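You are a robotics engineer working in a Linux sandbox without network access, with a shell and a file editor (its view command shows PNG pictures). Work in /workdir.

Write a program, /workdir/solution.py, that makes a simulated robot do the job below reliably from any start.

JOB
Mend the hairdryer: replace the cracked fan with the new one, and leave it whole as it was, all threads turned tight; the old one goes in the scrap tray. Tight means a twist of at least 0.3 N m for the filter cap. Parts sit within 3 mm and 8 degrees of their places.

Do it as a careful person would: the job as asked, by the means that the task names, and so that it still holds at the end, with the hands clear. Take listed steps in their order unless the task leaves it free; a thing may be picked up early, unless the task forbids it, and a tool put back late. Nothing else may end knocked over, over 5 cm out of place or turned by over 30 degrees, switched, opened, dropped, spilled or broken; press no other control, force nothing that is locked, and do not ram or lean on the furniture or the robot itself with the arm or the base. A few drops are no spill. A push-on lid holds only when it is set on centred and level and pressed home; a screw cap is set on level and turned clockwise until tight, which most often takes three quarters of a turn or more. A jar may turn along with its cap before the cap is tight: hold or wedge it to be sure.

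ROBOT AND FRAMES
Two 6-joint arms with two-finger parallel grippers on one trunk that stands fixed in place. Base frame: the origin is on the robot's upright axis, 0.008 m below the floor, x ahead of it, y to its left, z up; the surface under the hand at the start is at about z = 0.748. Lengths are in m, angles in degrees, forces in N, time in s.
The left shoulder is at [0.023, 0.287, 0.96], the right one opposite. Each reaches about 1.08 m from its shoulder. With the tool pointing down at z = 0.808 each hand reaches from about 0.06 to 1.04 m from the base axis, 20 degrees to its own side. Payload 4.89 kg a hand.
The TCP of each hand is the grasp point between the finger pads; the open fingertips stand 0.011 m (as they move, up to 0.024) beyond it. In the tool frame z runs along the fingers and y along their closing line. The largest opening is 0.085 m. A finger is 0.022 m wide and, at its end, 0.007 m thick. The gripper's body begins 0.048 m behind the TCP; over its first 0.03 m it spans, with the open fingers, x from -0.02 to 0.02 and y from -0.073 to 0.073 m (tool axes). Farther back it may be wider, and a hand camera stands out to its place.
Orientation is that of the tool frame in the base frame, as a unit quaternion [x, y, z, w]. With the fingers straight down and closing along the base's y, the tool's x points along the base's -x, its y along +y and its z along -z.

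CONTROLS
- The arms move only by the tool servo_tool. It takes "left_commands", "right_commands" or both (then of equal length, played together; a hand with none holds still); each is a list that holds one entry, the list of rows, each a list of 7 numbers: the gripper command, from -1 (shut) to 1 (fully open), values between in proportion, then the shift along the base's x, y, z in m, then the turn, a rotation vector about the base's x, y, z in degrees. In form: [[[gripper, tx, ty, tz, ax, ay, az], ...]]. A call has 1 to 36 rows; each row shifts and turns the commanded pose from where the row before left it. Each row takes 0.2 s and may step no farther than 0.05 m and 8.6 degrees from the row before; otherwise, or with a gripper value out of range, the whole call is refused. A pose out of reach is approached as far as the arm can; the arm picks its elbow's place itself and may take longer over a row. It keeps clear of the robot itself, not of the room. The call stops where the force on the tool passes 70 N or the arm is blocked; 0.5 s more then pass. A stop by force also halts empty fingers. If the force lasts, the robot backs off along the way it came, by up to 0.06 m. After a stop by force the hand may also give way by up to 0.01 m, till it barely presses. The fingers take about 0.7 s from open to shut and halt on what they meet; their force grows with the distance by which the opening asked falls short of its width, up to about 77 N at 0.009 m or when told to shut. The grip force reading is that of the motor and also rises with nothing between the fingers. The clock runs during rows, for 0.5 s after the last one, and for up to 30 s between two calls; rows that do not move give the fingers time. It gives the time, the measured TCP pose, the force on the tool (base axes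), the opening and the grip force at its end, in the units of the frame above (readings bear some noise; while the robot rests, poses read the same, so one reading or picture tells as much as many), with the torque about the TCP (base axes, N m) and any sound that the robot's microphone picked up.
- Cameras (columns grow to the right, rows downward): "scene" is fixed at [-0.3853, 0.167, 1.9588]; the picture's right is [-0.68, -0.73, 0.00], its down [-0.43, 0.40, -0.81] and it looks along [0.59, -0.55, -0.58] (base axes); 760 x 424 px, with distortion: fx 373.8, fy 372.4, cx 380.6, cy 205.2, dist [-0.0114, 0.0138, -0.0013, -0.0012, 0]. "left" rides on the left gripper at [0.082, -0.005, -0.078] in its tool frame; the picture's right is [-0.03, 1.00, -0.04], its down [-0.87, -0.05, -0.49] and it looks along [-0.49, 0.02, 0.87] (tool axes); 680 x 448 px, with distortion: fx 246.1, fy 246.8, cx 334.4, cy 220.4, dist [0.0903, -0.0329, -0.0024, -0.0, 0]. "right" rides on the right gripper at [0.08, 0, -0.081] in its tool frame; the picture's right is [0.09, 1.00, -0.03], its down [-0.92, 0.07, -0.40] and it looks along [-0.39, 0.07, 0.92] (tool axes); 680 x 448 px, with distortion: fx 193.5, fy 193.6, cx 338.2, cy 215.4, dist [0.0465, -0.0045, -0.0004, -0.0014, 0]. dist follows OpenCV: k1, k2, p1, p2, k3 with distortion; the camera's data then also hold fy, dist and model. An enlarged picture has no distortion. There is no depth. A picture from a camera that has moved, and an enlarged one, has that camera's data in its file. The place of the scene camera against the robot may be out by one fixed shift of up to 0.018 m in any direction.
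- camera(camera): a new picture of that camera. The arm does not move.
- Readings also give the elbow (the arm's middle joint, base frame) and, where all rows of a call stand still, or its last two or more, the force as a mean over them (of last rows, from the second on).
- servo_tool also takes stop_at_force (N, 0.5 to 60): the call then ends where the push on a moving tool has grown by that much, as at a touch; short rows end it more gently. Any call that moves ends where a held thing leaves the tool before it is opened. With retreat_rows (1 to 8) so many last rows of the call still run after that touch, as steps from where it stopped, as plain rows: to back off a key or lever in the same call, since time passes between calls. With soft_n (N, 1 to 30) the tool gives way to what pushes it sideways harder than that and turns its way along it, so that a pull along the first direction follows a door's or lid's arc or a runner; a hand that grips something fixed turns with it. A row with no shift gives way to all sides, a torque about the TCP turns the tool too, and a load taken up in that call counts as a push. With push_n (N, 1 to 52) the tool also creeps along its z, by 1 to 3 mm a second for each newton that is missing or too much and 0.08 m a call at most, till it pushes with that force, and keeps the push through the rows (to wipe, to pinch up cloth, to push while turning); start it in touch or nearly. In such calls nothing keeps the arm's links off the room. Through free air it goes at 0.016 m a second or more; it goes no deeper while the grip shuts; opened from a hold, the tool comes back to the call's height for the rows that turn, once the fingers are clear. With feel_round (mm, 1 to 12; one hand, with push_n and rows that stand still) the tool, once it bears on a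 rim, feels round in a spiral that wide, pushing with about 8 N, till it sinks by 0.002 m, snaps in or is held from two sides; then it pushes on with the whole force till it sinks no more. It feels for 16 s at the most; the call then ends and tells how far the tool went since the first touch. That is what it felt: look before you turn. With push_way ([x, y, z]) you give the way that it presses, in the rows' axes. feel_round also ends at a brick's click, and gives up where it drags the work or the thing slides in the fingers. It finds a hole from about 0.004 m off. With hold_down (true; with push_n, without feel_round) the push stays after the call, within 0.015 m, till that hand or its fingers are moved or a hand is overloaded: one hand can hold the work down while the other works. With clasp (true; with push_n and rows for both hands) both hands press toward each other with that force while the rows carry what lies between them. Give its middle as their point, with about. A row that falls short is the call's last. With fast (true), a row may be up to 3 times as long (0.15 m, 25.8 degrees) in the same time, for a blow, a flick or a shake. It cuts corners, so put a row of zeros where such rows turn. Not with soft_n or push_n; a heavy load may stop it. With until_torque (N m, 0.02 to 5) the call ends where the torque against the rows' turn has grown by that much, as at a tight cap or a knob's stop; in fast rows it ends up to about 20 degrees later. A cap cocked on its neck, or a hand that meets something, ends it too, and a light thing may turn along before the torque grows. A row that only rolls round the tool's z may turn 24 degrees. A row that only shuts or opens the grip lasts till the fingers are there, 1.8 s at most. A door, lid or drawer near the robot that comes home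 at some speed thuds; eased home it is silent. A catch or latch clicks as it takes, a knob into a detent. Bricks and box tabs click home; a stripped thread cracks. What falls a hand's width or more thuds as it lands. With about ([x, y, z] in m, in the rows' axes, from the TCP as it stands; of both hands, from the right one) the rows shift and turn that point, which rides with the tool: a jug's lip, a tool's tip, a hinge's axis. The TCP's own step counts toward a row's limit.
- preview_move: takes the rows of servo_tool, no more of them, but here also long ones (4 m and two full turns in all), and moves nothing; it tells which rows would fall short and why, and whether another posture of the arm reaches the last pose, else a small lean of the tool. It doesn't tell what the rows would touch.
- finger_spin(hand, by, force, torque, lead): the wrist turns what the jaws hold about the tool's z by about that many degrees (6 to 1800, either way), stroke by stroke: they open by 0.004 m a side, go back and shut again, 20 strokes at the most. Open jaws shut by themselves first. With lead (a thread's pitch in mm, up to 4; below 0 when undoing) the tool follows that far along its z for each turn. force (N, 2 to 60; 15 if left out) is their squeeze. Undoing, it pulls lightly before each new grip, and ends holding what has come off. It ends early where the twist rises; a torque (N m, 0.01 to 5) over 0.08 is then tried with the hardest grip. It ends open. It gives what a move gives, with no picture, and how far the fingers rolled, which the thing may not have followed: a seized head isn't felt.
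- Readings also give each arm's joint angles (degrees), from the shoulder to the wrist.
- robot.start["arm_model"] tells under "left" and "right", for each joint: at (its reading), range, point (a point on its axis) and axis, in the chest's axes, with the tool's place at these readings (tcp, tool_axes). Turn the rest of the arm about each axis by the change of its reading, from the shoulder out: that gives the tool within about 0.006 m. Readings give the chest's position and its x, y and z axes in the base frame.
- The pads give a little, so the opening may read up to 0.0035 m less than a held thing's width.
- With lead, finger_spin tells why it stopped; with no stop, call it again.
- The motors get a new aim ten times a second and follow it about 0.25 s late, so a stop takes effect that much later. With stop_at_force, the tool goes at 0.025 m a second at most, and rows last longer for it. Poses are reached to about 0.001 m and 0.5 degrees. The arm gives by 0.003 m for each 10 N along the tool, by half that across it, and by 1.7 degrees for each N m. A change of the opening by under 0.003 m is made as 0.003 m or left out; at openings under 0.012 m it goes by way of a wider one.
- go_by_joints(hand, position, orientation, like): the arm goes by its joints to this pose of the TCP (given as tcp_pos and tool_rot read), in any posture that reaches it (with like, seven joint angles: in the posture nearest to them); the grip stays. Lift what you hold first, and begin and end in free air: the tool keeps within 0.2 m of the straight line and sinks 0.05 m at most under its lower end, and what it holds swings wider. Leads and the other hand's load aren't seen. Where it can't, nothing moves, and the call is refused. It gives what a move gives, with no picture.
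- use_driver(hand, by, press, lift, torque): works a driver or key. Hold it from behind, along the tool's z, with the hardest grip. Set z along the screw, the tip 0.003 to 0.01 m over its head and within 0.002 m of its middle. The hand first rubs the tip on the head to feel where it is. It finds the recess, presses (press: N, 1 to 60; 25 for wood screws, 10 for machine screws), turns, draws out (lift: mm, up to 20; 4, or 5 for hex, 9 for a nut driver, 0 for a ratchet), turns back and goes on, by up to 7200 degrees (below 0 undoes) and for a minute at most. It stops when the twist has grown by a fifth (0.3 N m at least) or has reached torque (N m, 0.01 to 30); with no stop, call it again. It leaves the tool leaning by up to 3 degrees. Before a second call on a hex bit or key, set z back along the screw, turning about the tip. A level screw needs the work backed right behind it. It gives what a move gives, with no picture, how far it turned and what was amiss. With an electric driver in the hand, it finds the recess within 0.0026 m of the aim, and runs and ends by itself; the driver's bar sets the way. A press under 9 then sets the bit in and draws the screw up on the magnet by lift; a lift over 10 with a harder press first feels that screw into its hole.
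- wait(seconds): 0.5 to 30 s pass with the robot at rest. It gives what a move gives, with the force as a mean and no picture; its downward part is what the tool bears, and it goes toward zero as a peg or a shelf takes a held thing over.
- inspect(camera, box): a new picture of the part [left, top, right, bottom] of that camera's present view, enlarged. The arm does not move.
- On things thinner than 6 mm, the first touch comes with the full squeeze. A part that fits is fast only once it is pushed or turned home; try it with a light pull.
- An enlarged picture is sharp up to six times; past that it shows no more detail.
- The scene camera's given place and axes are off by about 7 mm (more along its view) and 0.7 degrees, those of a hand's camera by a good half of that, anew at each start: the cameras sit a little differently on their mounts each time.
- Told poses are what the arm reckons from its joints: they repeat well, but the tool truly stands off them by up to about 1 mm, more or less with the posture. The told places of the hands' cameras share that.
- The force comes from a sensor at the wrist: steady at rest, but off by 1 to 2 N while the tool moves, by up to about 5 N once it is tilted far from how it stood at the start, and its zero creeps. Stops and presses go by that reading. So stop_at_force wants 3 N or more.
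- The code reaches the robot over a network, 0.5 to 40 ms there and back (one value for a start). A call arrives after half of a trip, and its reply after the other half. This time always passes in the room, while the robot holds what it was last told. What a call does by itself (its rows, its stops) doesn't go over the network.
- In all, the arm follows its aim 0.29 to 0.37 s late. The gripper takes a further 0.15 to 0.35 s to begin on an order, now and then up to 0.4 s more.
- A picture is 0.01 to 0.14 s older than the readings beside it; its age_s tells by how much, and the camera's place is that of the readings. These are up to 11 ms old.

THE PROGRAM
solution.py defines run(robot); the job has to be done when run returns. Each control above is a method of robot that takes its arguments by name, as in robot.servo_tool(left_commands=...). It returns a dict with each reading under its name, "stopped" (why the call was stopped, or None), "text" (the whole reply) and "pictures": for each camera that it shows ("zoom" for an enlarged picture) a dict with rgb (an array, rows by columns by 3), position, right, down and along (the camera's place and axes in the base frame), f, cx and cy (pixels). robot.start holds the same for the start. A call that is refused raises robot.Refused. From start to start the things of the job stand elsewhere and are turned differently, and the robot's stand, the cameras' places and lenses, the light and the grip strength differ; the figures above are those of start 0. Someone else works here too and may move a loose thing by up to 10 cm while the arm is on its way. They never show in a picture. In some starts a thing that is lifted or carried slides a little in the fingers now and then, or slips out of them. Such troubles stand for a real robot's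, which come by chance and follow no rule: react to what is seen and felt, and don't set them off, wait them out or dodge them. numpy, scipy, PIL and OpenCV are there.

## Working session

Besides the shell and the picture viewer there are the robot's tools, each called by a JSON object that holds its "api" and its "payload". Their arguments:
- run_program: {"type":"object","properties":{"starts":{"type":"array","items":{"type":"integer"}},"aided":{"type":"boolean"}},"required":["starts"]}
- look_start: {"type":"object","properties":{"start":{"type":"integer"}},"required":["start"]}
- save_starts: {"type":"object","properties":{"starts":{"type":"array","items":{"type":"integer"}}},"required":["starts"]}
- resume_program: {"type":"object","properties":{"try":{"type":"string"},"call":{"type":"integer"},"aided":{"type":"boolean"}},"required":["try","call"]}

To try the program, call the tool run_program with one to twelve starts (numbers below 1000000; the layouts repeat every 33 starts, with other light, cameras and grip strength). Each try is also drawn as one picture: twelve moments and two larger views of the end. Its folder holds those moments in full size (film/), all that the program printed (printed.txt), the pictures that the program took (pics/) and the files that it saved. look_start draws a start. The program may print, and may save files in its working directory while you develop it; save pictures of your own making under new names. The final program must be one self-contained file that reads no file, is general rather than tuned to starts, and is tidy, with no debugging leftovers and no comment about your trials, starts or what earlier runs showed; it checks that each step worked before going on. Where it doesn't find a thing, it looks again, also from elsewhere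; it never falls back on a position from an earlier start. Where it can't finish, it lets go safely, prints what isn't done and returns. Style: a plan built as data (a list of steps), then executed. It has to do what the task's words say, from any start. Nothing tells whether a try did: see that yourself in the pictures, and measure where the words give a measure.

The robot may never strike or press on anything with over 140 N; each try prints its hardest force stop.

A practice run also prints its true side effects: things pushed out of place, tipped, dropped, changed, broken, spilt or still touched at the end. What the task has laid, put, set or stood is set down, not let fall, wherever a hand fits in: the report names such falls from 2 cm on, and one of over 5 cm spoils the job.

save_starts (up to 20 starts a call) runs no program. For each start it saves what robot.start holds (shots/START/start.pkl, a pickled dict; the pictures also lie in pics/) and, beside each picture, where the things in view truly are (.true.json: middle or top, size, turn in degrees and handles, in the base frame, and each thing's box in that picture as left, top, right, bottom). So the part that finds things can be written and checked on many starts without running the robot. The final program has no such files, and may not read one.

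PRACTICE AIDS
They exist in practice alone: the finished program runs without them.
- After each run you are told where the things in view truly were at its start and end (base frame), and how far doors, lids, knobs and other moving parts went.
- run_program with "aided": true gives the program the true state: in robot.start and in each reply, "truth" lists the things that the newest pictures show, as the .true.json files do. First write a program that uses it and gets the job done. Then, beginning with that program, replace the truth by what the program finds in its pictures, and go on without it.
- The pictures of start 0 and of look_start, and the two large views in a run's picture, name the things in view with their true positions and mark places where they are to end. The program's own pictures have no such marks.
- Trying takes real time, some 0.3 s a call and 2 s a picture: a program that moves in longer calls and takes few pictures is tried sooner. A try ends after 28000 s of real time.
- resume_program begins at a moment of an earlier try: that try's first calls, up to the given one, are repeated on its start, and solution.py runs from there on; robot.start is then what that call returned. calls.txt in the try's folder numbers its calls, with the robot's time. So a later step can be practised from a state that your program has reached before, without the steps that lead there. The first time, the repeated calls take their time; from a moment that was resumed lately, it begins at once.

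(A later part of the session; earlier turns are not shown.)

```bash
cd /workdir; cat > tmp/lib.py <<'E'
import numpy as np, cv2
from scipy.spatial.transform import Rotation as Rot
DOWN = Rot.from_quat([0,1,0,0])
def pose(yaw=0, pitch=0):
    return Rot.from_euler('z',yaw,degrees=True)*Rot.from_euler('y',-pitch,degrees=True)*DOWN
class Arm:
    def __init__(s, robot, hand):
        s.r=robot; s.h=hand; s.last=robot.start; s.g=min(1,s.last[hand+'_grip_width']/0.0425-1)
    @property
    def p(s): return np.array(s.last[s.h+'_tcp_pos'])
    @property
    def R(s): return Rot.from_quat(s.last[s.h+'_tool_rot'])
    @property
    def F(s): return np.array(s.last[s.h+'_contact_force'])
    @property
    def T(s): return np.array(s.last[s.h+'_torque'])
    @property
    def w(s): return s.last[s.h+'_grip_width']
    def rows(s, rows, **k):
        for i in range(0,len(rows),36):
            s.last=s.r.servo_tool(**{s.h+'_commands':[[list(map(float,r)) for r in rows[i:i+36]]]},**k)
            if s.last['stopped']: break
        return s.last
    def go(s,p=None,R=None,g=None,step=0.04,**k):
        if g is not None: s.g=g
        d=np.zeros(3) if p is None else np.array(p)-s.p
        rv=np.zeros(3) if R is None else (R*s.R.inv()).as_rotvec(degrees=True)
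        n=int(max(1,np.ceil(np.linalg.norm(d)/step),np.ceil(np.linalg.norm(rv)/8)))
        return s.rows([[s.g,*(d/n),*(rv/n)]]*n,**k)
    def by(s,d,step=0.04,**k):
        d=np.array(d,float); n=int(max(1,np.ceil(np.linalg.norm(d)/step)))
        return s.rows([[s.g,*(d/n),0,0,0]]*n,**k)
    def grip(s,w):
        s.g=float(np.clip(w/0.0425-1,-1,1)); return s.rows([[s.g,0,0,0,0,0,0]]*2)
    def say(s,t):
        print(t,'t',s.last['time_s'],'p',s.p,'rv',(s.R*DOWN.inv()).as_rotvec(degrees=True).round(1),'F',s.F,'T',s.T,'w',s.w,s.last[s.h+'_grasp_force'],'j7',s.last[s.h+'_joint angles'][-1],'stop',s.last['stopped'])
def proj(pic,P):
    P=np.atleast_2d(P)-pic['position']
    z=P@pic['along']; x=P@pic['right']/z; y=P@pic['down']/z
    k1,k2,p1,p2,k3=pic.get('dist',np.zeros(5)) if pic.get('dist') is not None else np.zeros(5)
    r=x*x+y*y; s=1+r*(k1+r*(k2+r*k3))
    xd=x*s+2*p1*x*y+p2*(r+2*x*x); yd=y*s+p1*(r+2*y*y)+2*p2*x*y
    return np.stack([pic['f']*xd+pic['cx'],pic.get('fy',pic['f'])*yd+pic['cy']],-1)
def truth(rep,name):
    t=rep.get('truth')
    if isinstance(t,dict): t=t.get('things',t)
    for x in t or []:
        if x['name']==name: return x
E
cat > tmp/e1.py <<'E'
def run(robot):
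    print(robot.start['truth'])
    L=Arm(robot,'left'); A=Arm(robot,'right')
    r=robot.inspect(camera='scene',box=[130,190,260,295]); print(r['text']); print({k:(v if k!='rgb' else v.shape) for k,v in r['pictures']['zoom'].items()})
    L.go([0.45,0.40,1.15]); print(L.last['text'], list(L.last['pictures']))
    A.go([0.75,-0.06,1.08],pose(0,25)); A.say('a')
    r=robot.camera(camera='right'); print(r['text'], r.keys())
    r=robot.inspect(camera='right',box=[200,100,480,300]); print({k:(v if k!='rgb' else v.shape) for k,v in r['pictures']['zoom'].items()})
    A.go([0.62,-0.088,0.95],pose(0,35)); A.say('a')
    r=robot.camera(camera='right')
    u,v=proj(r['pictures']['right'],[0.777,-0.088,0.85])[0]
    r=robot.inspect(camera='right',box=[int(u-110),int(v-90),int(u+110),int(v+90)]); print({k:(v if k!='rgb' else v.shape) for k,v in r['pictures']['zoom'].items()})
    A.go([0.66,-0.27,0.95],pose(0,0))
    A.go([0.66,-0.27,0.86],pose(0,0))
    r=robot.camera(camera='right')
    u,v=proj(r['pictures']['right'],[0.651,-0.27,0.757])[0]
    r=robot.inspect(camera='right',box=[int(u-40),int(v-40),int(u+40),int(v+40)]); print({k:(v if k!='rgb' else v.shape) for k,v in r['pictures']['zoom'].items()})
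    print(r['truth'])
E
cat tmp/lib.py tmp/e1.py > solution.py
```

```text
(no output)
```

{"api": "run_program", "payload": {"starts": [0], "aided": true}}

```text
start 0: the program ran to its end; ended at 9 s after 12 calls; force stops 0; side effects: none; picture: runs/003_start0/film.png
truly, at the start (base frame, m): new fan middle [0.651, -0.27, 0.757], turned 85.0 degrees; filter cap middle [0.777, -0.088, 0.899], turned -89.0 degrees; scrap tray inside top [0.789, 0.074, 0.752], turned -81.0 degrees; pen pot middle [0.707, -0.447, 0.797], turned -142.0 degrees; green hair spike middle [0.783, -0.325, 0.788], turned -146.0 degrees; hair color box middle [0.845, -0.203, 0.825], turned -139.0 degrees; blue hair spike middle [0.786, -0.405, 0.793], turned -98.0 degrees; cordless hairdryer middle [0.834, -0.087, 0.828], turned -89.0 degrees
truly, at the end (base frame, m): new fan middle [0.651, -0.27, 0.757], turned 85.0 degrees; filter cap middle [0.777, -0.088, 0.899], turned -89.0 degrees; scrap tray inside top [0.789, 0.074, 0.752], turned -81.0 degrees; green hair spike middle [0.783, -0.325, 0.788], turned -146.0 degrees; pen pot middle [0.707, -0.447, 0.797], turned -142.0 degrees; hair color box middle [0.845, -0.203, 0.825], turned -139.0 degrees; blue hair spike middle [0.786, -0.405, 0.793], turned -98.0 degrees; cordless hairdryer middle [0.834, -0.087, 0.828], turned -89.0 degrees; orange hair spike middle [0.878, -0.359, 0.782], turned -94.0 degrees; yellow hair spike middle [0.888, -0.409, 0.795], turned -103.0 degrees; display head middle [0.806, -0.592, 0.854], turned -74.0 degrees; scrap tray middle [0.789, 0.074, 0.762], turned -81.0 degrees; dryer leaflet middle [1.069, -0.103, 0.875], turned -91.0 degrees

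a t 6.1 p [ 0.62   -0.0887  0.9506] rv [  0.3 -35.4  -0.1] F [ 2.1 -0.3  0.2] T [0.03 0.27 0.05] w 0.0853 0.1 j7 19.8 stop None
{'position': array([ 0.5083, -0.0888,  0.9712]), 'right': array([-0.0887,  0.9959, -0.0167]), 'down': array([0.5189, 0.0605, 0.8528]), 'along': array([ 0.8502,  0.0671, -0.5221]), 'f': 488.6, 'cx': 373.7, 'cy': 166.4, 'age_s': 0.042, 'rgb': (449, 680, 3)}
{'position': array([ 0.5817, -0.2696,  0.9417]), 'right': array([-0.0863,  0.996 ,  0.026 ]), 'down': array([0.9183, 0.0694, 0.3897]), 'along': array([ 0.3863,  0.0576, -0.9206]), 'f': 1089.3, 'cx': 402.4, 'cy': 271.2, 'age_s': 0.04, 'rgb': (449, 680, 3)}
[{'name': 'new fan', 'centre': [0.651, -0.27, 0.757], 'size': [0.038, 0.038, 0.019], 'yaw': 85.0, 'tilt': 0, 'foot_top_z': [0.748, 0.767]}, {'name': 'filter cap', 'centre': [0.777, -0.088, 0.899], 'size': [0.055, 0.055, 0.054], 'yaw': -89.0, 'tilt': 0, 'foot_top_z': [0.872, 0.926]}, {'name': 'scrap tray inside', 'top': [0.789, 0.074, 0.752], 'size': [0.091, 0.112], 'yaw': -81.0}, {'name': 'green hair spike', 'centre': [0.783, -0.325, 0.788], 'size': [0.023, 0.023, 0.08], 'yaw': -146.0, 'tilt': 0, 'foot_top_z': [0.748, 0.828]}, {'name': 'pen pot', 'centre': [0.707, -0.447, 0.797], 'size': [0.08, 0.08, 0.098], 'yaw': -142.0, 'tilt': 0, 'foot_top_z': [0.748, 0.846]}, {'name': 'hair color box', 'centre': [0.845, -0.203, 0.825], 'size': [0.04, 0.032, 0.155], 'yaw': -139.0, 'tilt': 0, 'foot_top_z': [0.748, 0.903]}, {'name': 'blue hair spike', 'centre': [0.786, -0.405, 0.793], 'size': [0.023, 0.023, 0.09], 'yaw': -98.0, 'tilt': 0, 'foot_top_z': [0.748, 0.837]}, {'name': 'cordless hairdryer', 'centre': [0.834, -0.087, 0.828], 'size': [0.062, 0.177, 0.138], 'yaw': -89.0, 'tilt': 0, 'foot_top_z': [0.759, 0.897]}, {'name': 'orange hair spike', 'centre':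 [0.878, -0.359, 0.782], 'size': [0.023, 0.023, 0.068], 'yaw': -94.0, 'tilt': 0, 'foot_top_z': [0.748, 0.816]}, {'name': 'yellow hair spike', 'centre': [0.888, -0.409, 0.795], 'size': [0.023, 0.023, 0.093], 'yaw': -103.0, 'tilt': 0, 'foot_top_z': [0.748, 0.841]}, {'name': 'display head', 'centre': [0.806, -0.592, 0.854], 'size': [0.195, 0.146, 0.212], 'yaw': -74.0, 'tilt': 0, 'foot_top_z': [0.748, 0.96]}, {'name': 'scrap tray', 'centre': [0.789, 0.074, 0.762], 'size': [0.097, 0.118, 0.028], 'yaw': -81.0, 'tilt': 0, 'foot_top_z': [0.748, 0.776]}, {'name': 'dryer leaflet', 'centre': [1.069, -0.103, 0.875], 'size': [0.403, 0.185, 0.254], 'yaw': -91.0, 'tilt': 0, 'foot_top_z': [0.748, 1.002]}]
```

```bash
cd /workdir; ls -R runs/003_start0; cut -c1-400 runs/003_start0/printed.txt | head -60; cat runs/003_start0/calls.txt | cut -c1-200
```

```text
runs/003_start0:
calls.txt
film
film.png
pics
printed.txt
solution.py

runs/003_start0/film:
00_0s.png
01_0s.png
02_0s.png
03_6s.png
04_6s.png
05_6s.png
06_6s.png
07_6s.png
08_6s.png
09_9s.png
10_9s.png
11_9s.png

runs/003_start0/pics:
000_left.json
000_left.png
000_right.json
000_right.png
000_scene.json
000_scene.png
001_zoom.json
001_zoom.png
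004_right.json
004_right.png
005_zoom.json
005_zoom.png
008_right.json
008_right.png
009_zoom.json
009_zoom.png
012_right.json
012_right.png
013_zoom.json
013_zoom.png
[{'name': 'new fan', 'centre': [0.651, -0.27, 0.757], 'size': [0.038, 0.038, 0.019], 'yaw': 85.0, 'tilt': 0, 'foot_top_z': [0.748, 0.767]}, {'name': 'filter cap', 'centre': [0.777, -0.088, 0.899], 'size': [0.055, 0.055, 0.054], 'yaw': -89.0, 'tilt': 0, 'foot_top_z': [0.872, 0.926]}, {'name': 'scrap tray inside', 'top': [0.789, 0.074, 0.752], 'size': [0.091, 0.112], 'yaw': -81.0}, {'name': 'pen pot
3.99 times; it has an f, cx and cy of its own
{'position': array([-0.3853,  0.167 ,  1.9588]), 'right': array([-0.6819, -0.7315,  0.    ]), 'down': array([-0.4276,  0.3986, -0.8114]), 'along': array([ 0.5935, -0.5532, -0.5846]), 'f': 1490.4, 'cx': 1120.0, 'cy': 60.6, 'age_s': 0.052, 'rgb': (422, 760, 3)}
time_s: 2.1
left_tcp_pos: [0.4501, 0.3996, 1.1499]
left_tool_rot: [0.002, 1.0, -0.003, 0.0]
left_contact_force: [0.5, -0.7, -0.6]
left_torque: [0.11, 0.04, 0.0]
left_grip_width: 0.0853
left_grasp_force: 0.1
left_joint angles: [-17.2, -17.0, 0.0, 103.3, 86.2, 89.8, -17.4]
left_elbow: [-0.057, 0.3761, 1.3661]
right_tcp_pos: [0.6048, -0.3023, 1.1502]
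right_tool_rot: [0.0, 1.0, 0.0, 0.0]
right_contact_force: [0.1, -0.1, 0.2]
right_torque: [0.01, 0.02, -0.01]
right_grip_width: 0.0853
right_grasp_force: 0.0
right_joint angles: [-1.7, 6.6, 0.0, 81.9, 88.6, 90.0, -1.8]
right_elbow: [0.1091, -0.4141, 1.382]
left joints allow a turn about the tool's z of: [150.0, -190.0]
chest position: [0.0, 0.0001, 0.9599]
chest axes: [[1.0, 0.0001, 0.0], [-0.0001, 1.0, 0.0], [0.0, 0.0, 1.0]] []
a t 4.4 p [ 0.7495 -0.0597  1.0793] rv [ -0.2 -25.    0.1] F [ 1.1 -0.6  0.6] T [0.06 0.15 0.04] w 0.0853 0.0 j7 18.4 stop None
taken dict_keys(['stopped', 'text', 'taken', 'truth', 'pictures'])
{'position': array([ 0.6434, -0.0601,  1.1196]), 'right': array([-0.0937,  0.9956, -0.0089]), 'down': array([0.6631, 0.0691, 0.7454]), 'along': array([ 0.7427,  0.064 , -0.6666]), 'f': 440.2, 'cx': 335.2, 'cy': 258.1, 'age_s': 0.049, 'rgb': (449, 680, 3)}
a t 6.1 p [ 0.62   -0.0887  0.9506] rv [  0.3 -35.4  -0.1] F [ 2.1 -0.3  0.2] T [0.03 0.27 0.05] w 0.0853 0.1 j7 19.8 stop None
{'position': array([ 0.5083, -0.0888,  0.9712]), 'right': array([-0.0887,  0.9959, -0.0167]), 'down': array([0.5189, 0.0605, 0.8528]), 'along': array([ 0.8502,  0.0671, -0.5221]), 'f': 488.6, 'cx': 373.7, 'cy': 166.4, 'age_s': 0.042, 'rgb': (449, 680, 3)}
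{'position': array([ 0.5817, -0.2696,  0.9417]), 'right': array([-0.0863,  0.996 ,  0.026 ]), 'down': array([0.9183, 0.0694, 0.3897]), 'along': array([ 0.3863,  0.0576, -0.9206]), 'f': 1089.3, 'cx': 402.4, 'cy': 271.2, 'age_s': 0.04, 'rgb': (449, 680, 3)}
[{'name': 'new fan', 'centre': [0.651, -0.27, 0.757], 'size': [0.038, 0.038, 0.019], 'yaw': 85.0, 'tilt': 0, 'foot_top_z': [0.748, 0.767]}, {'name': 'filter cap', 'centre': [0.777, -0.088, 0.899], 'size': [0.055, 0.055, 0.054], 'yaw': -89.0, 'tilt': 0, 'foot_top_z': [0.872, 0.926]}, {'name': 'scrap tray inside', 'top': [0.789, 0.074, 0.752], 'size': [0.091, 0.112], 'yaw': -81.0}, {'name': 'green h
1 0.1 s inspect
2 2.1 s servo_tool
3 4.4 s servo_tool
4 4.4 s camera
5 4.4 s inspect
6 6.1 s servo_tool
7 6.1 s camera
8 6.1 s inspect
9 7.8 s servo_tool
10 9.0 s servo_tool
11 9.0 s camera
12 9.1 s inspect
```

```bash
cd /workdir; cat > tmp/mont.py <<'E'
import sys,cv2,numpy as np
# usage: mont.py out cols [r:]file...
out=sys.argv[1]; cols=int(sys.argv[2]); W=int(sys.argv[3]); H=int(W*449/680)
ims=[]
for f in sys.argv[4:]:
    rot=f.startswith('r:'); f=f[2:] if rot else f
    im=cv2.imread(f)
    if rot: im=im[::-1,::-1]
    ims.append(cv2.resize(im,(W,H),interpolation=cv2.INTER_AREA))
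while len(ims)%cols: ims.append(np.zeros_like(ims[0]))
cv2.imwrite(out,np.vstack([np.hstack(ims[i:i+cols]) for i in range(0,len(ims),cols)]))
E
P=runs/003_start0/pics; python3 tmp/mont.py tmp/a.png 2 680 $P/001_zoom.png r:$P/005_zoom.png r:$P/009_zoom.png r:$P/013_zoom.png
```

```text
(no output)
```

View /workdir/tmp/a.png

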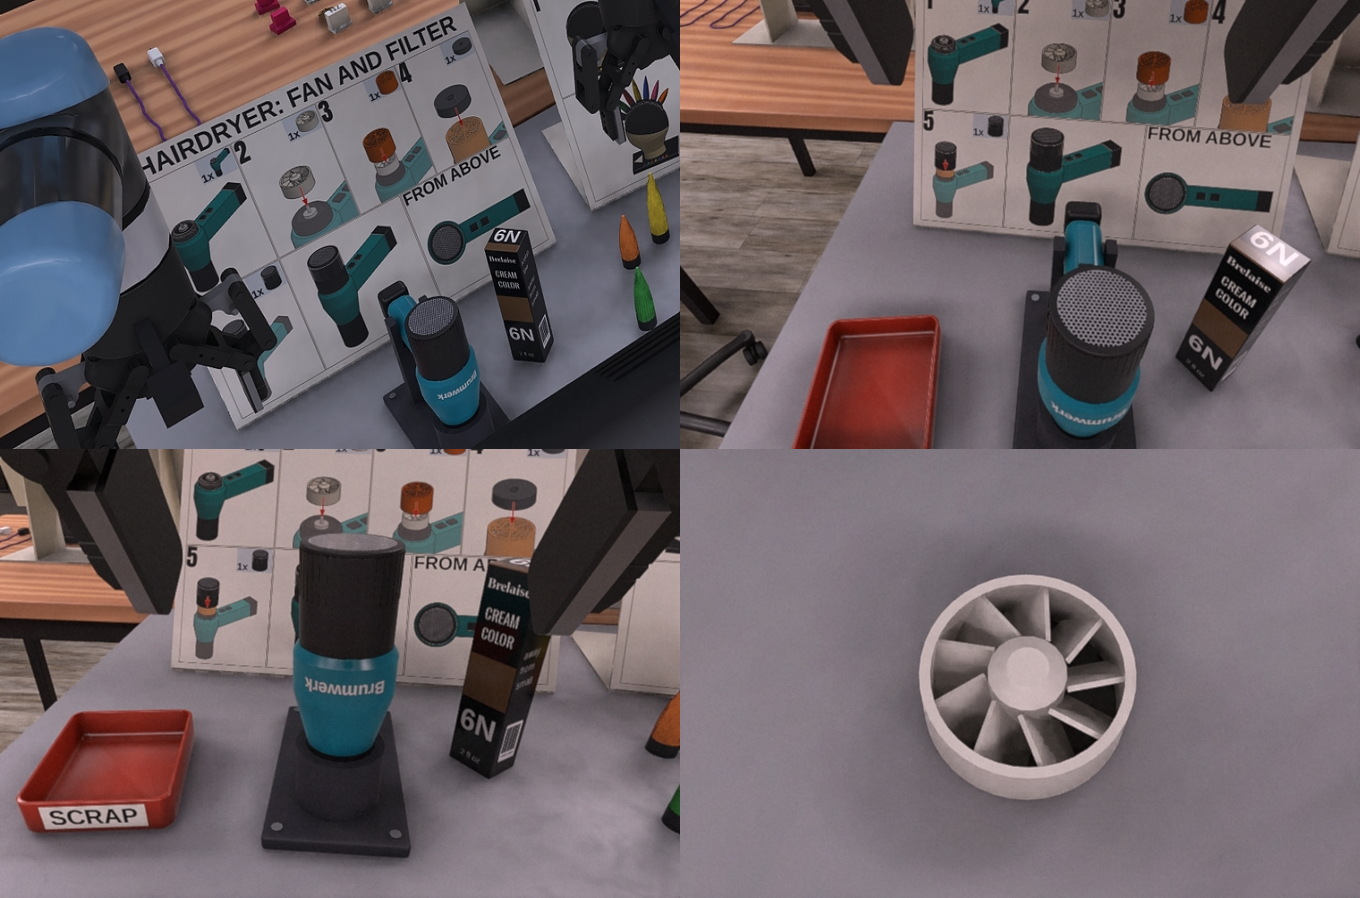

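```bash
cd /workdir; cat >> tmp/lib.py <<'E'
def zoom(robot,hand,P,rad,pic=None):
    pic=pic or robot.camera(camera=hand)['pictures'][hand]
    u,v=proj(pic,P)[0]; d=(np.array(P)-pic['position'])@pic['along']; h=rad*pic['f']/d
    return robot.inspect(camera=hand,box=[int(max(0,u-h*1.5)),int(max(0,v-h)),int(min(680,u+h*1.5)),int(min(448,v+h))])
E
cat > tmp/e2.py <<'E'
def run(robot):
    L=Arm(robot,'left'); A=Arm(robot,'right')
    L.go([0.45,0.40,1.15])
    A.go([0.93,-0.06,1.06],pose(0,45)); A.say('a')
    pic=robot.camera(camera='right')['pictures']['right']
    for y in [0.04,-0.055]:
        zoom(robot,'right',[1.07,y,0.915],0.06,pic)
    A.go([0.93,-0.2,1.06],pose(0,45)); A.say('a')
    pic=robot.camera(camera='right')['pictures']['right']
    for y in [-0.15,-0.245]:
        zoom(robot,'right',[1.07,y,0.915],0.06,pic)
    A.go([0.777,-0.088,1.06],pose(0,0)); A.say('a')
    A.go([0.777,-0.088,0.97],pose(0,0)); A.say('a')
    zoom(robot,'right',[0.777,-0.088,0.92],0.05)
    A.go([0.777,-0.088,0.910],pose(0,0),step=0.02); A.say('a')
    print(A.last['text'])
    A.last=robot.finger_spin(hand='right',by=-900,force=30,lead=-3); print(A.last['text'])
    A.say('spun')
    r=robot.camera(camera='right'); print(truth(r,'filter cap'))
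E
cat tmp/lib.py tmp/e2.py > solution.py
```

```text
(no output)
```

{"api": "run_program", "payload": {"starts": [0], "aided": true}}

```text
start 0: the program ran to its end; ended at 81 s after 16 calls; force stops 0; side effects: dryer cap is still touched; picture: runs/004_start0/film.png
truly, at the start (base frame, m): new fan middle [0.651, -0.27, 0.757], turned 85.0 degrees; filter cap middle [0.777, -0.088, 0.899], turned -89.0 degrees; scrap tray inside top [0.789, 0.074, 0.752], turned -81.0 degrees; pen pot middle [0.707, -0.447, 0.797], turned -142.0 degrees; green hair spike middle [0.783, -0.325, 0.788], turned -146.0 degrees; hair color box middle [0.845, -0.203, 0.825], turned -139.0 degrees; blue hair spike middle [0.786, -0.405, 0.793], turned -98.0 degrees; cordless hairdryer middle [0.834, -0.087, 0.828], turned -89.0 degrees
truly, at the end (base frame, m): new fan middle [0.651, -0.27, 0.757], turned 85.0 degrees; filter cap middle [0.776, -0.089, 0.91], turned 80.0 degrees; scrap tray inside top [0.789, 0.074, 0.752], turned -81.0 degrees; cordless hairdryer middle [0.834, -0.087, 0.828], turned -88.0 degrees; hair color box middle [0.845, -0.203, 0.825], turned -139.0 degrees; scrap tray middle [0.789, 0.074, 0.762], turned -81.0 degrees; green hair spike middle [0.783, -0.325, 0.788], turned -146.0 degrees; dryer leaflet middle [1.069, -0.103, 0.875], turned -91.0 degrees; orange hair spike middle [0.878, -0.359, 0.782], turned -94.0 degrees; blue hair spike middle [0.786, -0.405, 0.793], turned -98.0 degrees; yellow hair spike middle [0.888, -0.409, 0.795], turned -103.0 degrees; pen pot middle [0.707, -0.447, 0.797], turned -142.0 degrees
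.1] F [ 2.3 -0.8  0.1] T [0.08 0.23 0.09] w 0.0853 0.0 j7 12.7 stop None
a t 6.5 p [ 0.9302 -0.2005  1.0609] rv [ -0.1 -45.4   0.2] F [2.7 0.  0.4] T [-0.02  0.31  0.01] w 0.0853 0.1 j7 4.6 stop None
a t 8.4 p [ 0.7773 -0.088   1.0602] rv [ 0.  -0.3  0.1] F [ 0.2 -0.6 -0.6] T [ 0.11  0.02 -0.01] w 0.0853 0.2 j7 15.0 stop None
a t 9.6 p [ 0.7772 -0.0885  0.9696] rv [ 0.   0.5 -0.2] F [0.  0.5 0.2] T [-0.06  0.01  0.  ] w 0.0853 0.2 j7 15.2 stop None
a t 10.9 p [ 0.7769 -0.0877  0.9098] rv [ 0.  -0.1 -0.2] F [-0.3 -0.1  0.3] T [ 0.   -0.04  0.  ] w 0.0853 0.0 j7 15.4 stop None
time_s: 10.9
left_tcp_pos: [0.4502, 0.3998, 1.1499]
left_tool_rot: [0.002, 1.0, -0.001, -0.001]
left_contact_force: [0.4, -0.2, -0.1]
left_torque: [0.01, 0.04, -0.01]
left_grip_width: 0.0853
left_grasp_force: 0.0
left_joint angles: [-17.1, -16.9, 0.0, 103.2, 86.2, 90.0, -17.3]
left_elbow: [-0.0559, 0.3771, 1.367]
right_tcp_pos: [0.7769, -0.0877, 0.9098]
right_tool_rot: [0.002, 1.0, 0.0, 0.001]
right_contact_force: [-0.3, -0.1, 0.3]
right_torque: [0.0, -0.04, 0.0]
right_grip_width: 0.0853
right_grasp_force: 0.0
right_joint angles: [15.1, 45.2, 0.0, 60.8, 106.1, 90.0, 15.4]
right_elbow: [0.3488, -0.3351, 1.26]
right joints allow a turn about the tool's z of: [160.0, -190.0]
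chest position: [0.0, 0.0001, 0.9599]
chest axes: [[1.0, 0.0, 0.0], [0.0, 1.0, 0.0], [0.0, 0.0, 1.0]]
time_s: 81.3
left_tcp_pos: [0.4502, 0.3998, 1.1499]
left_tool_rot: [0.002, 1.0, -0.001, -0.001]
left_contact_force: [0.4, -0.5, 0.0]
left_torque: [0.07, 0.04, -0.01]
left_grip_width: 0.0853
left_grasp_force: 0.1
left_joint angles: [-17.1, -16.9, 0.0, 103.2, 86.2, 90.0, -17.3]
left_elbow: [-0.0559, 0.3771, 1.367]
right_tcp_pos: [0.7772, -0.0891, 0.9224]
right_tool_rot: [0.996, -0.092, -0.002, -0.003]
right_contact_force: [0.3, 0.3, -0.5]
right_torque: [-0.04, 0.04, -0.02]
right_grip_width: 0.0547
right_grasp_force: 75.3
right_joint angles: [14.9, 44.7, 0.0, 59.6, 104.2, 89.6, -154.5]
right_elbow: [0.347, -0.337, 1.262]
chest position: [0.0, 0.0001, 0.9599]
chest axes: [[1.0, 0.0, 0.0], [0.0, 1.0, 0.0], [0.0, 0.0, 1.0]]
fingers rolled: -890.0
strokes: 6
stopped: it has come off its thread and is still held
spun t 81.3 p [ 0.7772 -0.0891  0.9224] rv [  0.3  -0.5 169.4] F [ 0.3  0.3 -0.5] T [-0.04  0.04 -0.02] w 0.0547 75.3 j7 -154.5 stop it has come off its thread and is still held
{'name': 'filter cap', 'centre': [0.776, -0.089, 0.91], 'size': [0.055, 0.055, 0.054], 'yaw': 80.0, 'tilt': 0, 'foot_top_z': [0.883, 0.938]}
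```

```bash
cd /workdir; P=runs/004_start0/pics; ls $P; python3 tmp/mont.py tmp/a.png 2 680 $(for f in $P/*zoom.png; do echo r:$f; done) r:$(ls $P/*right.png | tail -1)
```

```text
000_left.json
000_left.png
000_right.json
000_right.png
000_scene.json
000_scene.png
003_right.json
003_right.png
004_zoom.json
004_zoom.png
005_zoom.json
005_zoom.png
008_right.json
008_right.png
009_zoom.json
009_zoom.png
010_zoom.json
010_zoom.png
013_right.json
013_right.png
014_zoom.json
014_zoom.png
018_right.json
018_right.png
```

View /workdir/tmp/a.png

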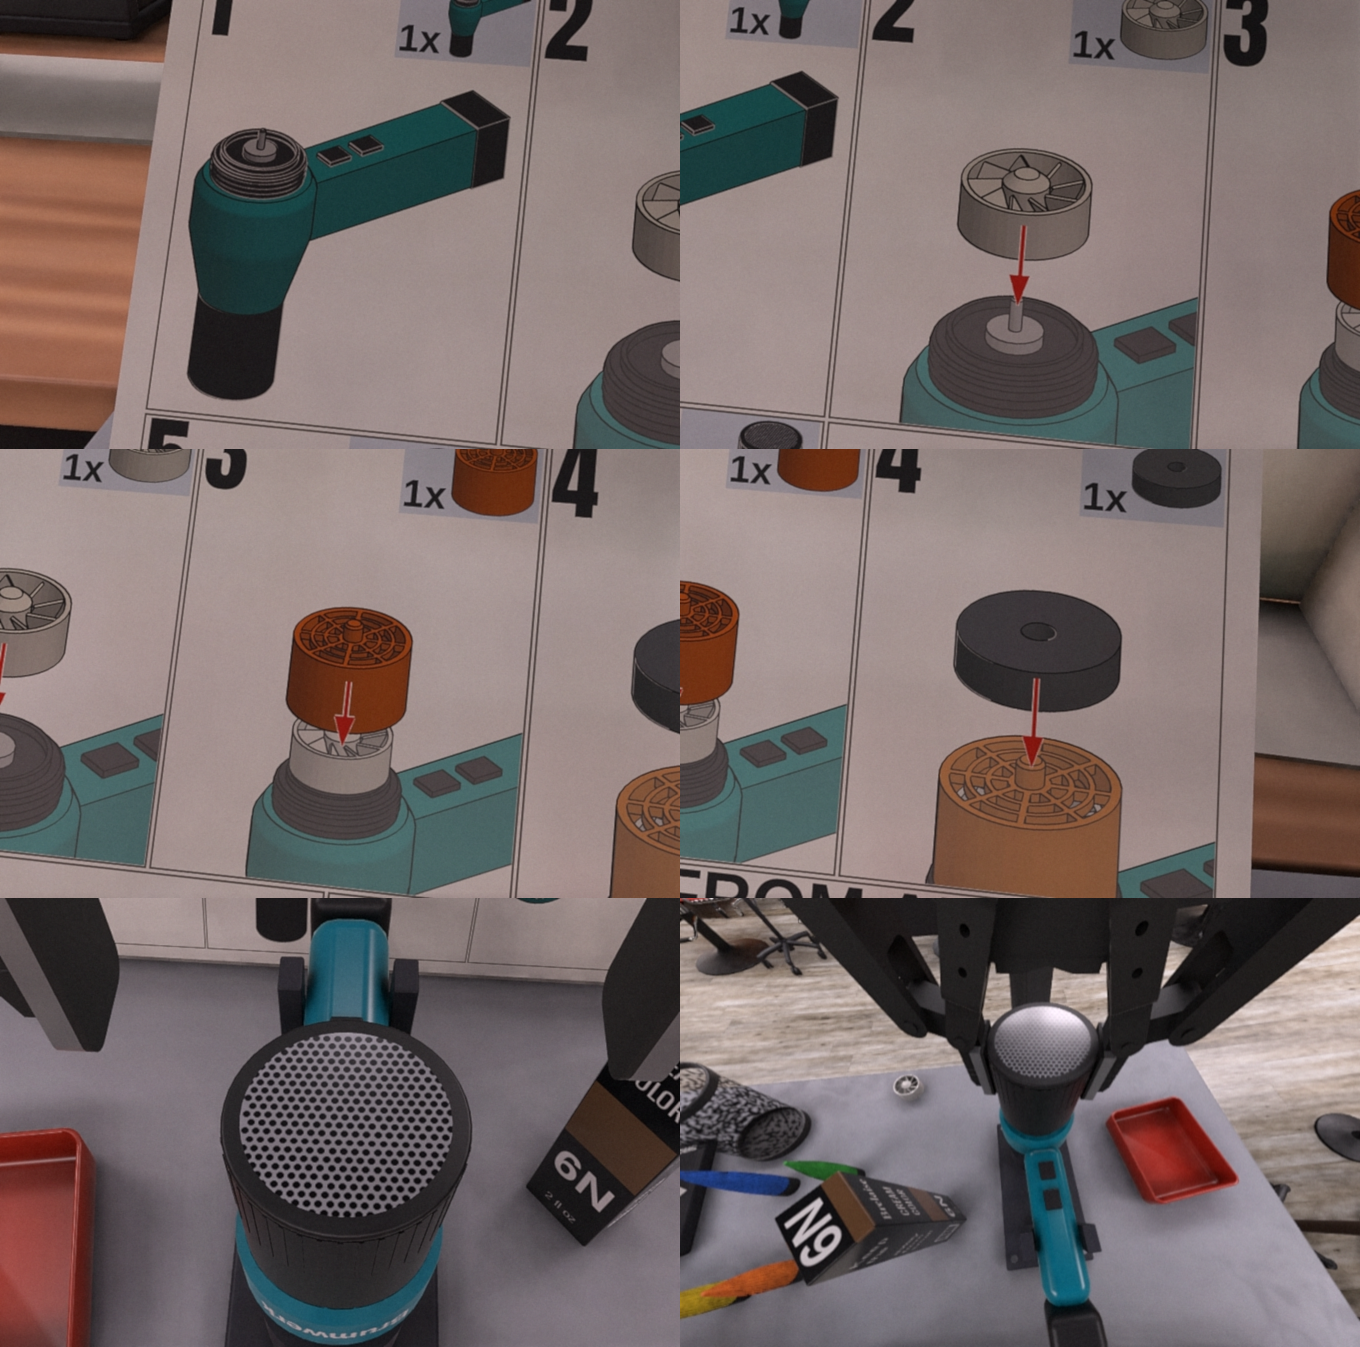

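```bash
cd /workdir; cat runs/004_start0/calls.txt | tail -4; cat >> tmp/lib.py <<'E'
SKIP=('spike','pot','box','leaflet','head','tray','can','jar','cup','duster','bottle','massager')
def show(r):
    for t in r['truth']:
        if not any(k in t['name'] for k in SKIP): print('   ',t['name'],t.get('centre'),t.get('size'),t.get('yaw'),t.get('tilt'),t.get('foot_top_z'),{k:v for k,v in t.items() if k not in('name','centre','size','yaw','tilt','foot_top_z')})
E
cat > tmp/e3.py <<'E'
def run(robot):
    A=Arm(robot,'right'); A.g=-1
    for i in range(3):
        A.by([0,0,0.02],step=0.005); A.say('lift')
    A.go([0.777,-0.088,1.0],pose(0,0))
    A.go([0.66,0.04,1.0],pose(0,0))
    A.go([0.66,0.04,0.81]); A.say('above')
    A.by([0,0,-0.03],step=0.002,stop_at_force=4); A.say('down')
    A.grip(0.085)
    A.by([0,0,0.2])
    A.go([0.777,-0.088,0.98],pose(0,0))
    A.go([0.777,-0.088,0.96],pose(0,0))
    show(zoom(robot,'right',[0.777,-0.088,0.91],0.04))
    A.go([0.70,-0.088,0.96],pose(0,30))
    A.go([0.72,-0.088,0.90],pose(0,30))
    show(zoom(robot,'right',[0.777,-0.088,0.90],0.04))
    A.go([0.70,-0.088,0.96],pose(0,30))
    A.go([0.777,-0.088,0.96],pose(0,0))
E
cat tmp/lib.py tmp/e3.py > solution.py
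```

```text
13 9.7 s inspect
14 10.9 s servo_tool
15 81.3 s finger_spin
16 81.3 s camera
```

{"api": "resume_program", "payload": {"try": "004_start0", "call": 15, "aided": true}}

```text
start 0: the program ran to its end; ended at 108 s after 19 calls; force stops 0; side effects: none; picture: runs/005_start0/film.png
truly, at the start (base frame, m): new fan middle [0.651, -0.27, 0.757], turned 85.0 degrees; filter cap middle [0.777, -0.088, 0.899], turned -89.0 degrees; scrap tray inside top [0.789, 0.074, 0.752], turned -81.0 degrees; pen pot middle [0.707, -0.447, 0.797], turned -142.0 degrees; green hair spike middle [0.783, -0.325, 0.788], turned -146.0 degrees; hair color box middle [0.845, -0.203, 0.825], turned -139.0 degrees; blue hair spike middle [0.786, -0.405, 0.793], turned -98.0 degrees; cordless hairdryer middle [0.834, -0.087, 0.828], turned -89.0 degrees
truly, at the end (base frame, m): fan guard middle [0.777, -0.088, 0.9], turned -88.0 degrees; lint filter middle [0.777, -0.088, 0.917], turned -88.0 degrees; new fan middle [0.651, -0.27, 0.757], turned 85.0 degrees; filter cap middle [0.66, 0.04, 0.775], turned -90.0 degrees; scrap tray inside top [0.789, 0.074, 0.752], turned -81.0 degrees; cordless hairdryer middle [0.834, -0.087, 0.828], turned -88.0 degrees; hair color box middle [0.845, -0.203, 0.825], turned -139.0 degrees; scrap tray middle [0.789, 0.074, 0.762], turned -81.0 degrees; green hair spike middle [0.783, -0.325, 0.788], turned -146.0 degrees; dryer leaflet middle [1.069, -0.103, 0.875], turned -91.0 degrees; orange hair spike middle [0.878, -0.359, 0.782], turned -94.0 degrees; blue hair spike middle [0.786, -0.405, 0.793], turned -98.0 degrees; yellow hair spike middle [0.888, -0.409, 0.795], turned -103.0 degrees; pen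 pot middle [0.707, -0.447, 0.797], turned -142.0 degrees
lift t 82.8 p [ 0.7771 -0.0889  0.9424] rv [  0.3  -0.5 169.4] F [ 0.   0.3 -0.6] T [-0.03 -0.01 -0.02] w 0.0547 75.4 j7 -154.5 stop None
lift t 84.2 p [ 0.7769 -0.089   0.9627] rv [  0.5  -0.5 169.4] F [ 0.2  0.1 -0.6] T [ 0.    0.02 -0.01] w 0.0547 75.6 j7 -154.5 stop None
lift t 85.7 p [ 0.7768 -0.0891  0.9822] rv [  0.3  -0.5 169.4] F [ 0.2  0.2 -0.4] T [-0.02  0.04 -0.02] w 0.0547 75.6 j7 -154.5 stop None
above t 94.2 p [0.6599 0.0391 0.8091] rv [-0.1  0.3 -0.3] F [ 0.   0.2 -0.2] T [-0.01  0.    0.  ] w 0.0547 75.6 j7 27.6 stop None
down t 97.6 p [0.6601 0.0397 0.7874] rv [-0.1  0.3 -0.3] F [-0.1  0.6  1. ] T [-0.05 -0.08  0.01] w 0.0547 75.2 j7 27.6 stop stopped in row 14 (right hand): the force on the tool changed by as much as was asked; the commanded pose now lies on the row's line, as far along as the tool got
    fan guard [0.777, -0.088, 0.9] [0.046, 0.046, 0.035] -88.0 0 [0.883, 0.918] {}
    lint filter [0.777, -0.088, 0.917] [0.042, 0.042, 0.011] -88.0 0 [0.911, 0.922] {}
    new fan [0.651, -0.27, 0.757] [0.038, 0.038, 0.019] 85.0 0 [0.748, 0.767] {}
    filter cap [0.66, 0.04, 0.775] [0.055, 0.055, 0.054] -90.0 0 [0.748, 0.802] {}
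    cordless hairdryer [0.834, -0.087, 0.828] [0.062, 0.177, 0.138] -88.0 0 [0.759, 0.897] {}
    fan guard [0.777, -0.088, 0.9] [0.046, 0.046, 0.035] -88.0 0 [0.883, 0.918] {}
    lint filter [0.777, -0.088, 0.917] [0.042, 0.042, 0.011] -88.0 0 [0.911, 0.922] {}
    new fan [0.651, -0.27, 0.757] [0.038, 0.038, 0.019] 85.0 0 [0.748, 0.767] {}
    filter cap [0.66, 0.04, 0.775] [0.055, 0.055, 0.054] -90.0 0 [0.748, 0.802] {}
    cordless hairdryer [0.834, -0.087, 0.828] [0.062, 0.177, 0.138] -88.0 0 [0.759, 0.897] {}
```

```bash
cd /workdir; tail -2 runs/005_start0/calls.txt; cat > tmp/e4.py <<'E'
def look(robot,A,z):
    A.go([0.777,-0.088,0.98],pose(0,0))
    A.go([0.777,-0.088,0.95],pose(0,0))
    show(zoom(robot,'right',[0.777,-0.088,z],0.035))
    A.go([0.70,-0.088,0.96],pose(0,30))
    A.go([0.72,-0.088,0.90],pose(0,30))
    zoom(robot,'right',[0.777,-0.088,z],0.035)
    A.go([0.70,-0.088,0.96],pose(0,30))
    A.go([0.777,-0.088,0.96],pose(0,0))
def put(robot,A,x,y,z):
    A.go([x,y,0.97]); A.go([x,y,z+0.015])
    A.by([0,0,-0.03],step=0.002,stop_at_force=4); A.say('down')
    A.grip(0.07); A.go([x,y,0.98])
def run(robot):
    A=Arm(robot,'right')
    A.grip(0.055); A.say('open')
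    A.go([0.777,-0.088,0.935],step=0.01); A.say('at')
    for w in [0.047,0.044,0.041,0.038]:
        A.grip(w); A.say(f'grip {w}')
    zoom(robot,'right',[0.777,-0.088,0.917],0.035)
    for i in range(3):
        A.by([0,0,0.004],step=0.002); A.say('lift')
    A.by([0,0,0.03])
    show(zoom(robot,'right',A.p-[0,0,0.02],0.035))
    put(robot,A,0.66,-0.05,0.77)
    look(robot,A,0.90)
    A.grip(0.06)
    A.go([0.777,-0.088,0.917],step=0.01); A.say('at')
    for w in [0.049,0.046,0.043]:
        A.grip(w); A.say(f'grip {w}')
    zoom(robot,'right',[0.777,-0.088,0.9],0.035)
    for i in range(6):
        A.by([0,0,0.002],step=0.002); A.say('lift')
    A.by([0,0,0.04],step=0.01)
    show(zoom(robot,'right',A.p-[0,0,0.02],0.035))
    put(robot,A,0.66,-0.16,0.785)
    look(robot,A,0.89)
E
cat tmp/lib.py tmp/e4.py > solution.py
```

```text
33 106.9 s servo_tool
34 108.3 s servo_tool
```

{"api": "resume_program", "payload": {"try": "005_start0", "call": 34, "aided": true}}

```text
start 0: the program ran to its end; ended at 168 s after 60 calls; force stops 0; side effects: none; picture: runs/006_start0/film.png
truly, at the start (base frame, m): new fan middle [0.651, -0.27, 0.757], turned 85.0 degrees; filter cap middle [0.777, -0.088, 0.899], turned -89.0 degrees; scrap tray inside top [0.789, 0.074, 0.752], turned -81.0 degrees; pen pot middle [0.707, -0.447, 0.797], turned -142.0 degrees; green hair spike middle [0.783, -0.325, 0.788], turned -146.0 degrees; hair color box middle [0.845, -0.203, 0.825], turned -139.0 degrees; blue hair spike middle [0.786, -0.405, 0.793], turned -98.0 degrees; cordless hairdryer middle [0.834, -0.087, 0.828], turned -89.0 degrees
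truly, at the end (base frame, m): fan guard middle [0.66, -0.16, 0.765], turned -88.0 degrees; lint filter middle [0.661, -0.05, 0.754], turned -88.0 degrees; new fan middle [0.651, -0.27, 0.757], turned 85.0 degrees; filter cap middle [0.66, 0.043, 0.775], turned -85.0 degrees; cracked fan middle [0.776, -0.089, 0.896], turned -88.0 degrees; scrap tray inside top [0.789, 0.074, 0.752], turned -81.0 degrees; cordless hairdryer middle [0.834, -0.087, 0.828], turned -88.0 degrees; hair color box middle [0.845, -0.203, 0.825], turned -139.0 degrees; scrap tray middle [0.789, 0.074, 0.762], turned -81.0 degrees; green hair spike middle [0.783, -0.325, 0.788], turned -146.0 degrees; dryer leaflet middle [1.069, -0.103, 0.875], turned -91.0 degrees; orange hair spike middle [0.878, -0.359, 0.782], turned -94.0 degrees; blue hair spike middle [0.786, -0.405, 0.793], turned -98.0 degrees; yellow hair spike middle [0.888, -0.409, 0.795], turned -103.0 degrees; pen pot middle [0.707, -0.447, 0.797], turned -142.0 degrees
7  -0.0878  0.9167] rv [ 0.2 -0.1 -0.1] F [0.3 0.1 0.3] T [-0.01  0.02  0.01] w 0.0493 0.1 j7 15.2 stop None
grip 0.046 t 143.3 p [ 0.777  -0.0878  0.9168] rv [ 0.2 -0.1 -0.1] F [0.2 0.2 0.4] T [-0.02  0.02  0.02] w 0.0461 0.1 j7 15.2 stop None
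grip 0.043 t 144.4 p [ 0.777  -0.0878  0.9169] rv [ 0.2 -0.1 -0.1] F [0.4 0.4 0.5] T [-0.04  0.04  0.01] w 0.0461 14.7 j7 15.2 stop None
lift t 145.3 p [ 0.7769 -0.0879  0.919 ] rv [ 0.2 -0.1 -0.1] F [ 0.4  0.  -0.2] T [ 0.01  0.05 -0.01] w 0.0461 15.6 j7 15.2 stop None
lift t 146.2 p [ 0.7767 -0.0879  0.9211] rv [ 0.2 -0.1 -0.1] F [0.4 0.3 0. ] T [-0.05  0.05 -0.01] w 0.0461 15.5 j7 15.2 stop None
lift t 147.0 p [ 0.7767 -0.0879  0.9233] rv [ 0.2 -0.1 -0.1] F [ 0.4  0.2 -0.4] T [-0.02  0.06 -0.02] w 0.0461 15.4 j7 15.2 stop None
lift t 147.9 p [ 0.7767 -0.0879  0.9248] rv [ 0.2 -0.1 -0.1] F [ 0.4  0.3 -0.8] T [-0.04  0.05 -0.02] w 0.0461 15.6 j7 15.2 stop None
lift t 148.7 p [ 0.777 -0.088  0.927] rv [ 0.2 -0.1 -0.1] F [ 0.5  0.1 -0.5] T [-0.01  0.06 -0.02] w 0.0461 15.2 j7 15.2 stop None
lift t 149.6 p [ 0.777  -0.0878  0.929 ] rv [ 0.2 -0.1 -0.1] F [ 0.  -0.3 -0.7] T [ 0.06  0.   -0.02] w 0.0461 15.7 j7 15.2 stop None
    fan guard [0.777, -0.088, 0.952] [0.046, 0.046, 0.035] -88.0 0 [0.935, 0.97] {}
    lint filter [0.661, -0.05, 0.754] [0.042, 0.042, 0.011] -88.0 0 [0.748, 0.759] {}
    new fan [0.651, -0.27, 0.757] [0.038, 0.038, 0.019] 85.0 0 [0.748, 0.767] {}
    filter cap [0.66, 0.043, 0.775] [0.055, 0.055, 0.054] -85.0 0 [0.748, 0.802] {}
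    cracked fan [0.776, -0.089, 0.896] [0.038, 0.038, 0.019] -88.0 0 [0.887, 0.906] {}
    cordless hairdryer [0.834, -0.087, 0.828] [0.062, 0.177, 0.138] -88.0 0 [0.759, 0.897] {}
down t 157.2 p [ 0.66   -0.1597  0.7819] rv [ 0.2 -0.1 -0.1] F [0.  0.3 0.8] T [-0.02  0.    0.  ] w 0.0461 15.7 j7 11.7 stop stopped in row 12 (right hand): the force on the tool changed by as much as was asked; the commanded pose now lies on the row's line, as far along as the tool got
    fan guard [0.66, -0.16, 0.765] [0.046, 0.046, 0.035] -88.0 0 [0.748, 0.783] {}
    lint filter [0.661, -0.05, 0.754] [0.042, 0.042, 0.011] -88.0 0 [0.748, 0.759] {}
    new fan [0.651, -0.27, 0.757] [0.038, 0.038, 0.019] 85.0 0 [0.748, 0.767] {}
    filter cap [0.66, 0.043, 0.775] [0.055, 0.055, 0.054] -85.0 0 [0.748, 0.802] {}
    cracked fan [0.776, -0.089, 0.896] [0.038, 0.038, 0.019] -88.0 0 [0.887, 0.906] {}
    cordless hairdryer [0.834, -0.087, 0.828] [0.062, 0.177, 0.138] -88.0 0 [0.759, 0.897] {}
```

```bash
cd /workdir; grep -v -e 'new fan' -e cordless runs/006_start0/printed.txt | cut -c1-170 | head -20; python3 tmp/mont.py tmp/a.png 3 560 $(for f in runs/005_start0/pics/*zoom.png; do echo r:$f; done | tail -2) $(for f in runs/006_start0/pics/*zoom.png; do echo r:$f; done | tail -8)
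```

```text
open t 110.0 p [ 0.7765 -0.0882  0.9593] rv [ 0.  -0.2 -0.2] F [ 0.2  0.  -0.2] T [ 0.    0.03 -0.02] w 0.0547 0.0 j7 15.3 stop None
at t 111.3 p [ 0.7772 -0.0877  0.9351] rv [ 0.  -0.1 -0.2] F [ 0.4 -0.1 -0.1] T [0.03 0.05 0.01] w 0.0547 0.1 j7 15.3 stop None
grip 0.047 t 112.7 p [ 0.7772 -0.0877  0.935 ] rv [ 0.  -0.1 -0.2] F [0.1 0.3 0.2] T [-0.02  0.02 -0.01] w 0.0468 0.0 j7 15.3 stop None
grip 0.044 t 113.8 p [ 0.7772 -0.0877  0.935 ] rv [ 0.  -0.1 -0.2] F [0.4 0.  0. ] T [0.02 0.05 0.  ] w 0.0439 0.0 j7 15.3 stop None
grip 0.041 t 114.9 p [ 0.7772 -0.0877  0.935 ] rv [ 0.  -0.1 -0.2] F [0.4 0.2 0.3] T [-0.01  0.06  0.  ] w 0.0421 5.9 j7 15.3 stop None
grip 0.038 t 116.3 p [ 0.7772 -0.0877  0.935 ] rv [ 0.  -0.1 -0.2] F [0.5 0.  0.2] T [0.02 0.08 0.  ] w 0.0382 1.6 j7 15.3 stop None
lift t 117.4 p [ 0.7769 -0.0879  0.9389] rv [ 0.  -0.1 -0.2] F [ 0.2 -0.4 -0.2] T [ 0.06  0.03 -0.02] w 0.0382 1.3 j7 15.3 stop None
lift t 118.5 p [ 0.7773 -0.0877  0.9431] rv [ 0.  -0.2 -0.2] F [ 0.1  0.  -0.3] T [ 0.    0.   -0.01] w 0.0382 1.5 j7 15.3 stop None
lift t 119.6 p [ 0.7773 -0.0876  0.9467] rv [ 0.  -0.1 -0.2] F [ 0.4  0.  -0.9] T [ 0.    0.06 -0.03] w 0.0382 1.6 j7 15.3 stop None
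    fan guard [0.777, -0.088, 0.9] [0.046, 0.046, 0.035] -88.0 0 [0.883, 0.918] {}
    lint filter [0.777, -0.088, 0.965] [0.042, 0.042, 0.011] -88.0 4 [0.954, 0.976] {}
    filter cap [0.66, 0.039, 0.775] [0.055, 0.055, 0.054] -85.0 0 [0.748, 0.802] {}
    cracked fan [0.776, -0.089, 0.896] [0.038, 0.038, 0.019] -88.0 0 [0.887, 0.906] {}
down t 126.1 p [ 0.6598 -0.0494  0.7706] rv [ 0.  -0.1 -0.2] F [0.3 0.6 0.3] T [-0.06  0.07 -0.01] w 0.0382 1.9 j7 20.9 stop stopped in row 10 (right hand): the force on 
    fan guard [0.777, -0.088, 0.9] [0.046, 0.046, 0.035] -88.0 0 [0.883, 0.918] {}
    lint filter [0.661, -0.05, 0.754] [0.042, 0.042, 0.011] -88.0 0 [0.748, 0.759] {}
    filter cap [0.66, 0.043, 0.775] [0.055, 0.055, 0.054] -85.0 0 [0.748, 0.802] {}
    cracked fan [0.776, -0.089, 0.896] [0.038, 0.038, 0.019] -88.0 0 [0.887, 0.906] {}
at t 140.2 p [ 0.777  -0.0878  0.9168] rv [ 0.2 -0.1 -0.1] F [ 0.2 -0.4  0. ] T [0.07 0.01 0.01] w 0.0601 0.1 j7 15.2 stop None
grip 0.049 t 141.6 p [ 0.777  -0.0878  0.9167] rv [ 0.2 -0.1 -0.1] F [0.3 0.1 0.3] T [-0.01  0.02  0.01] w 0.0493 0.1 j7 15.2 stop None
```

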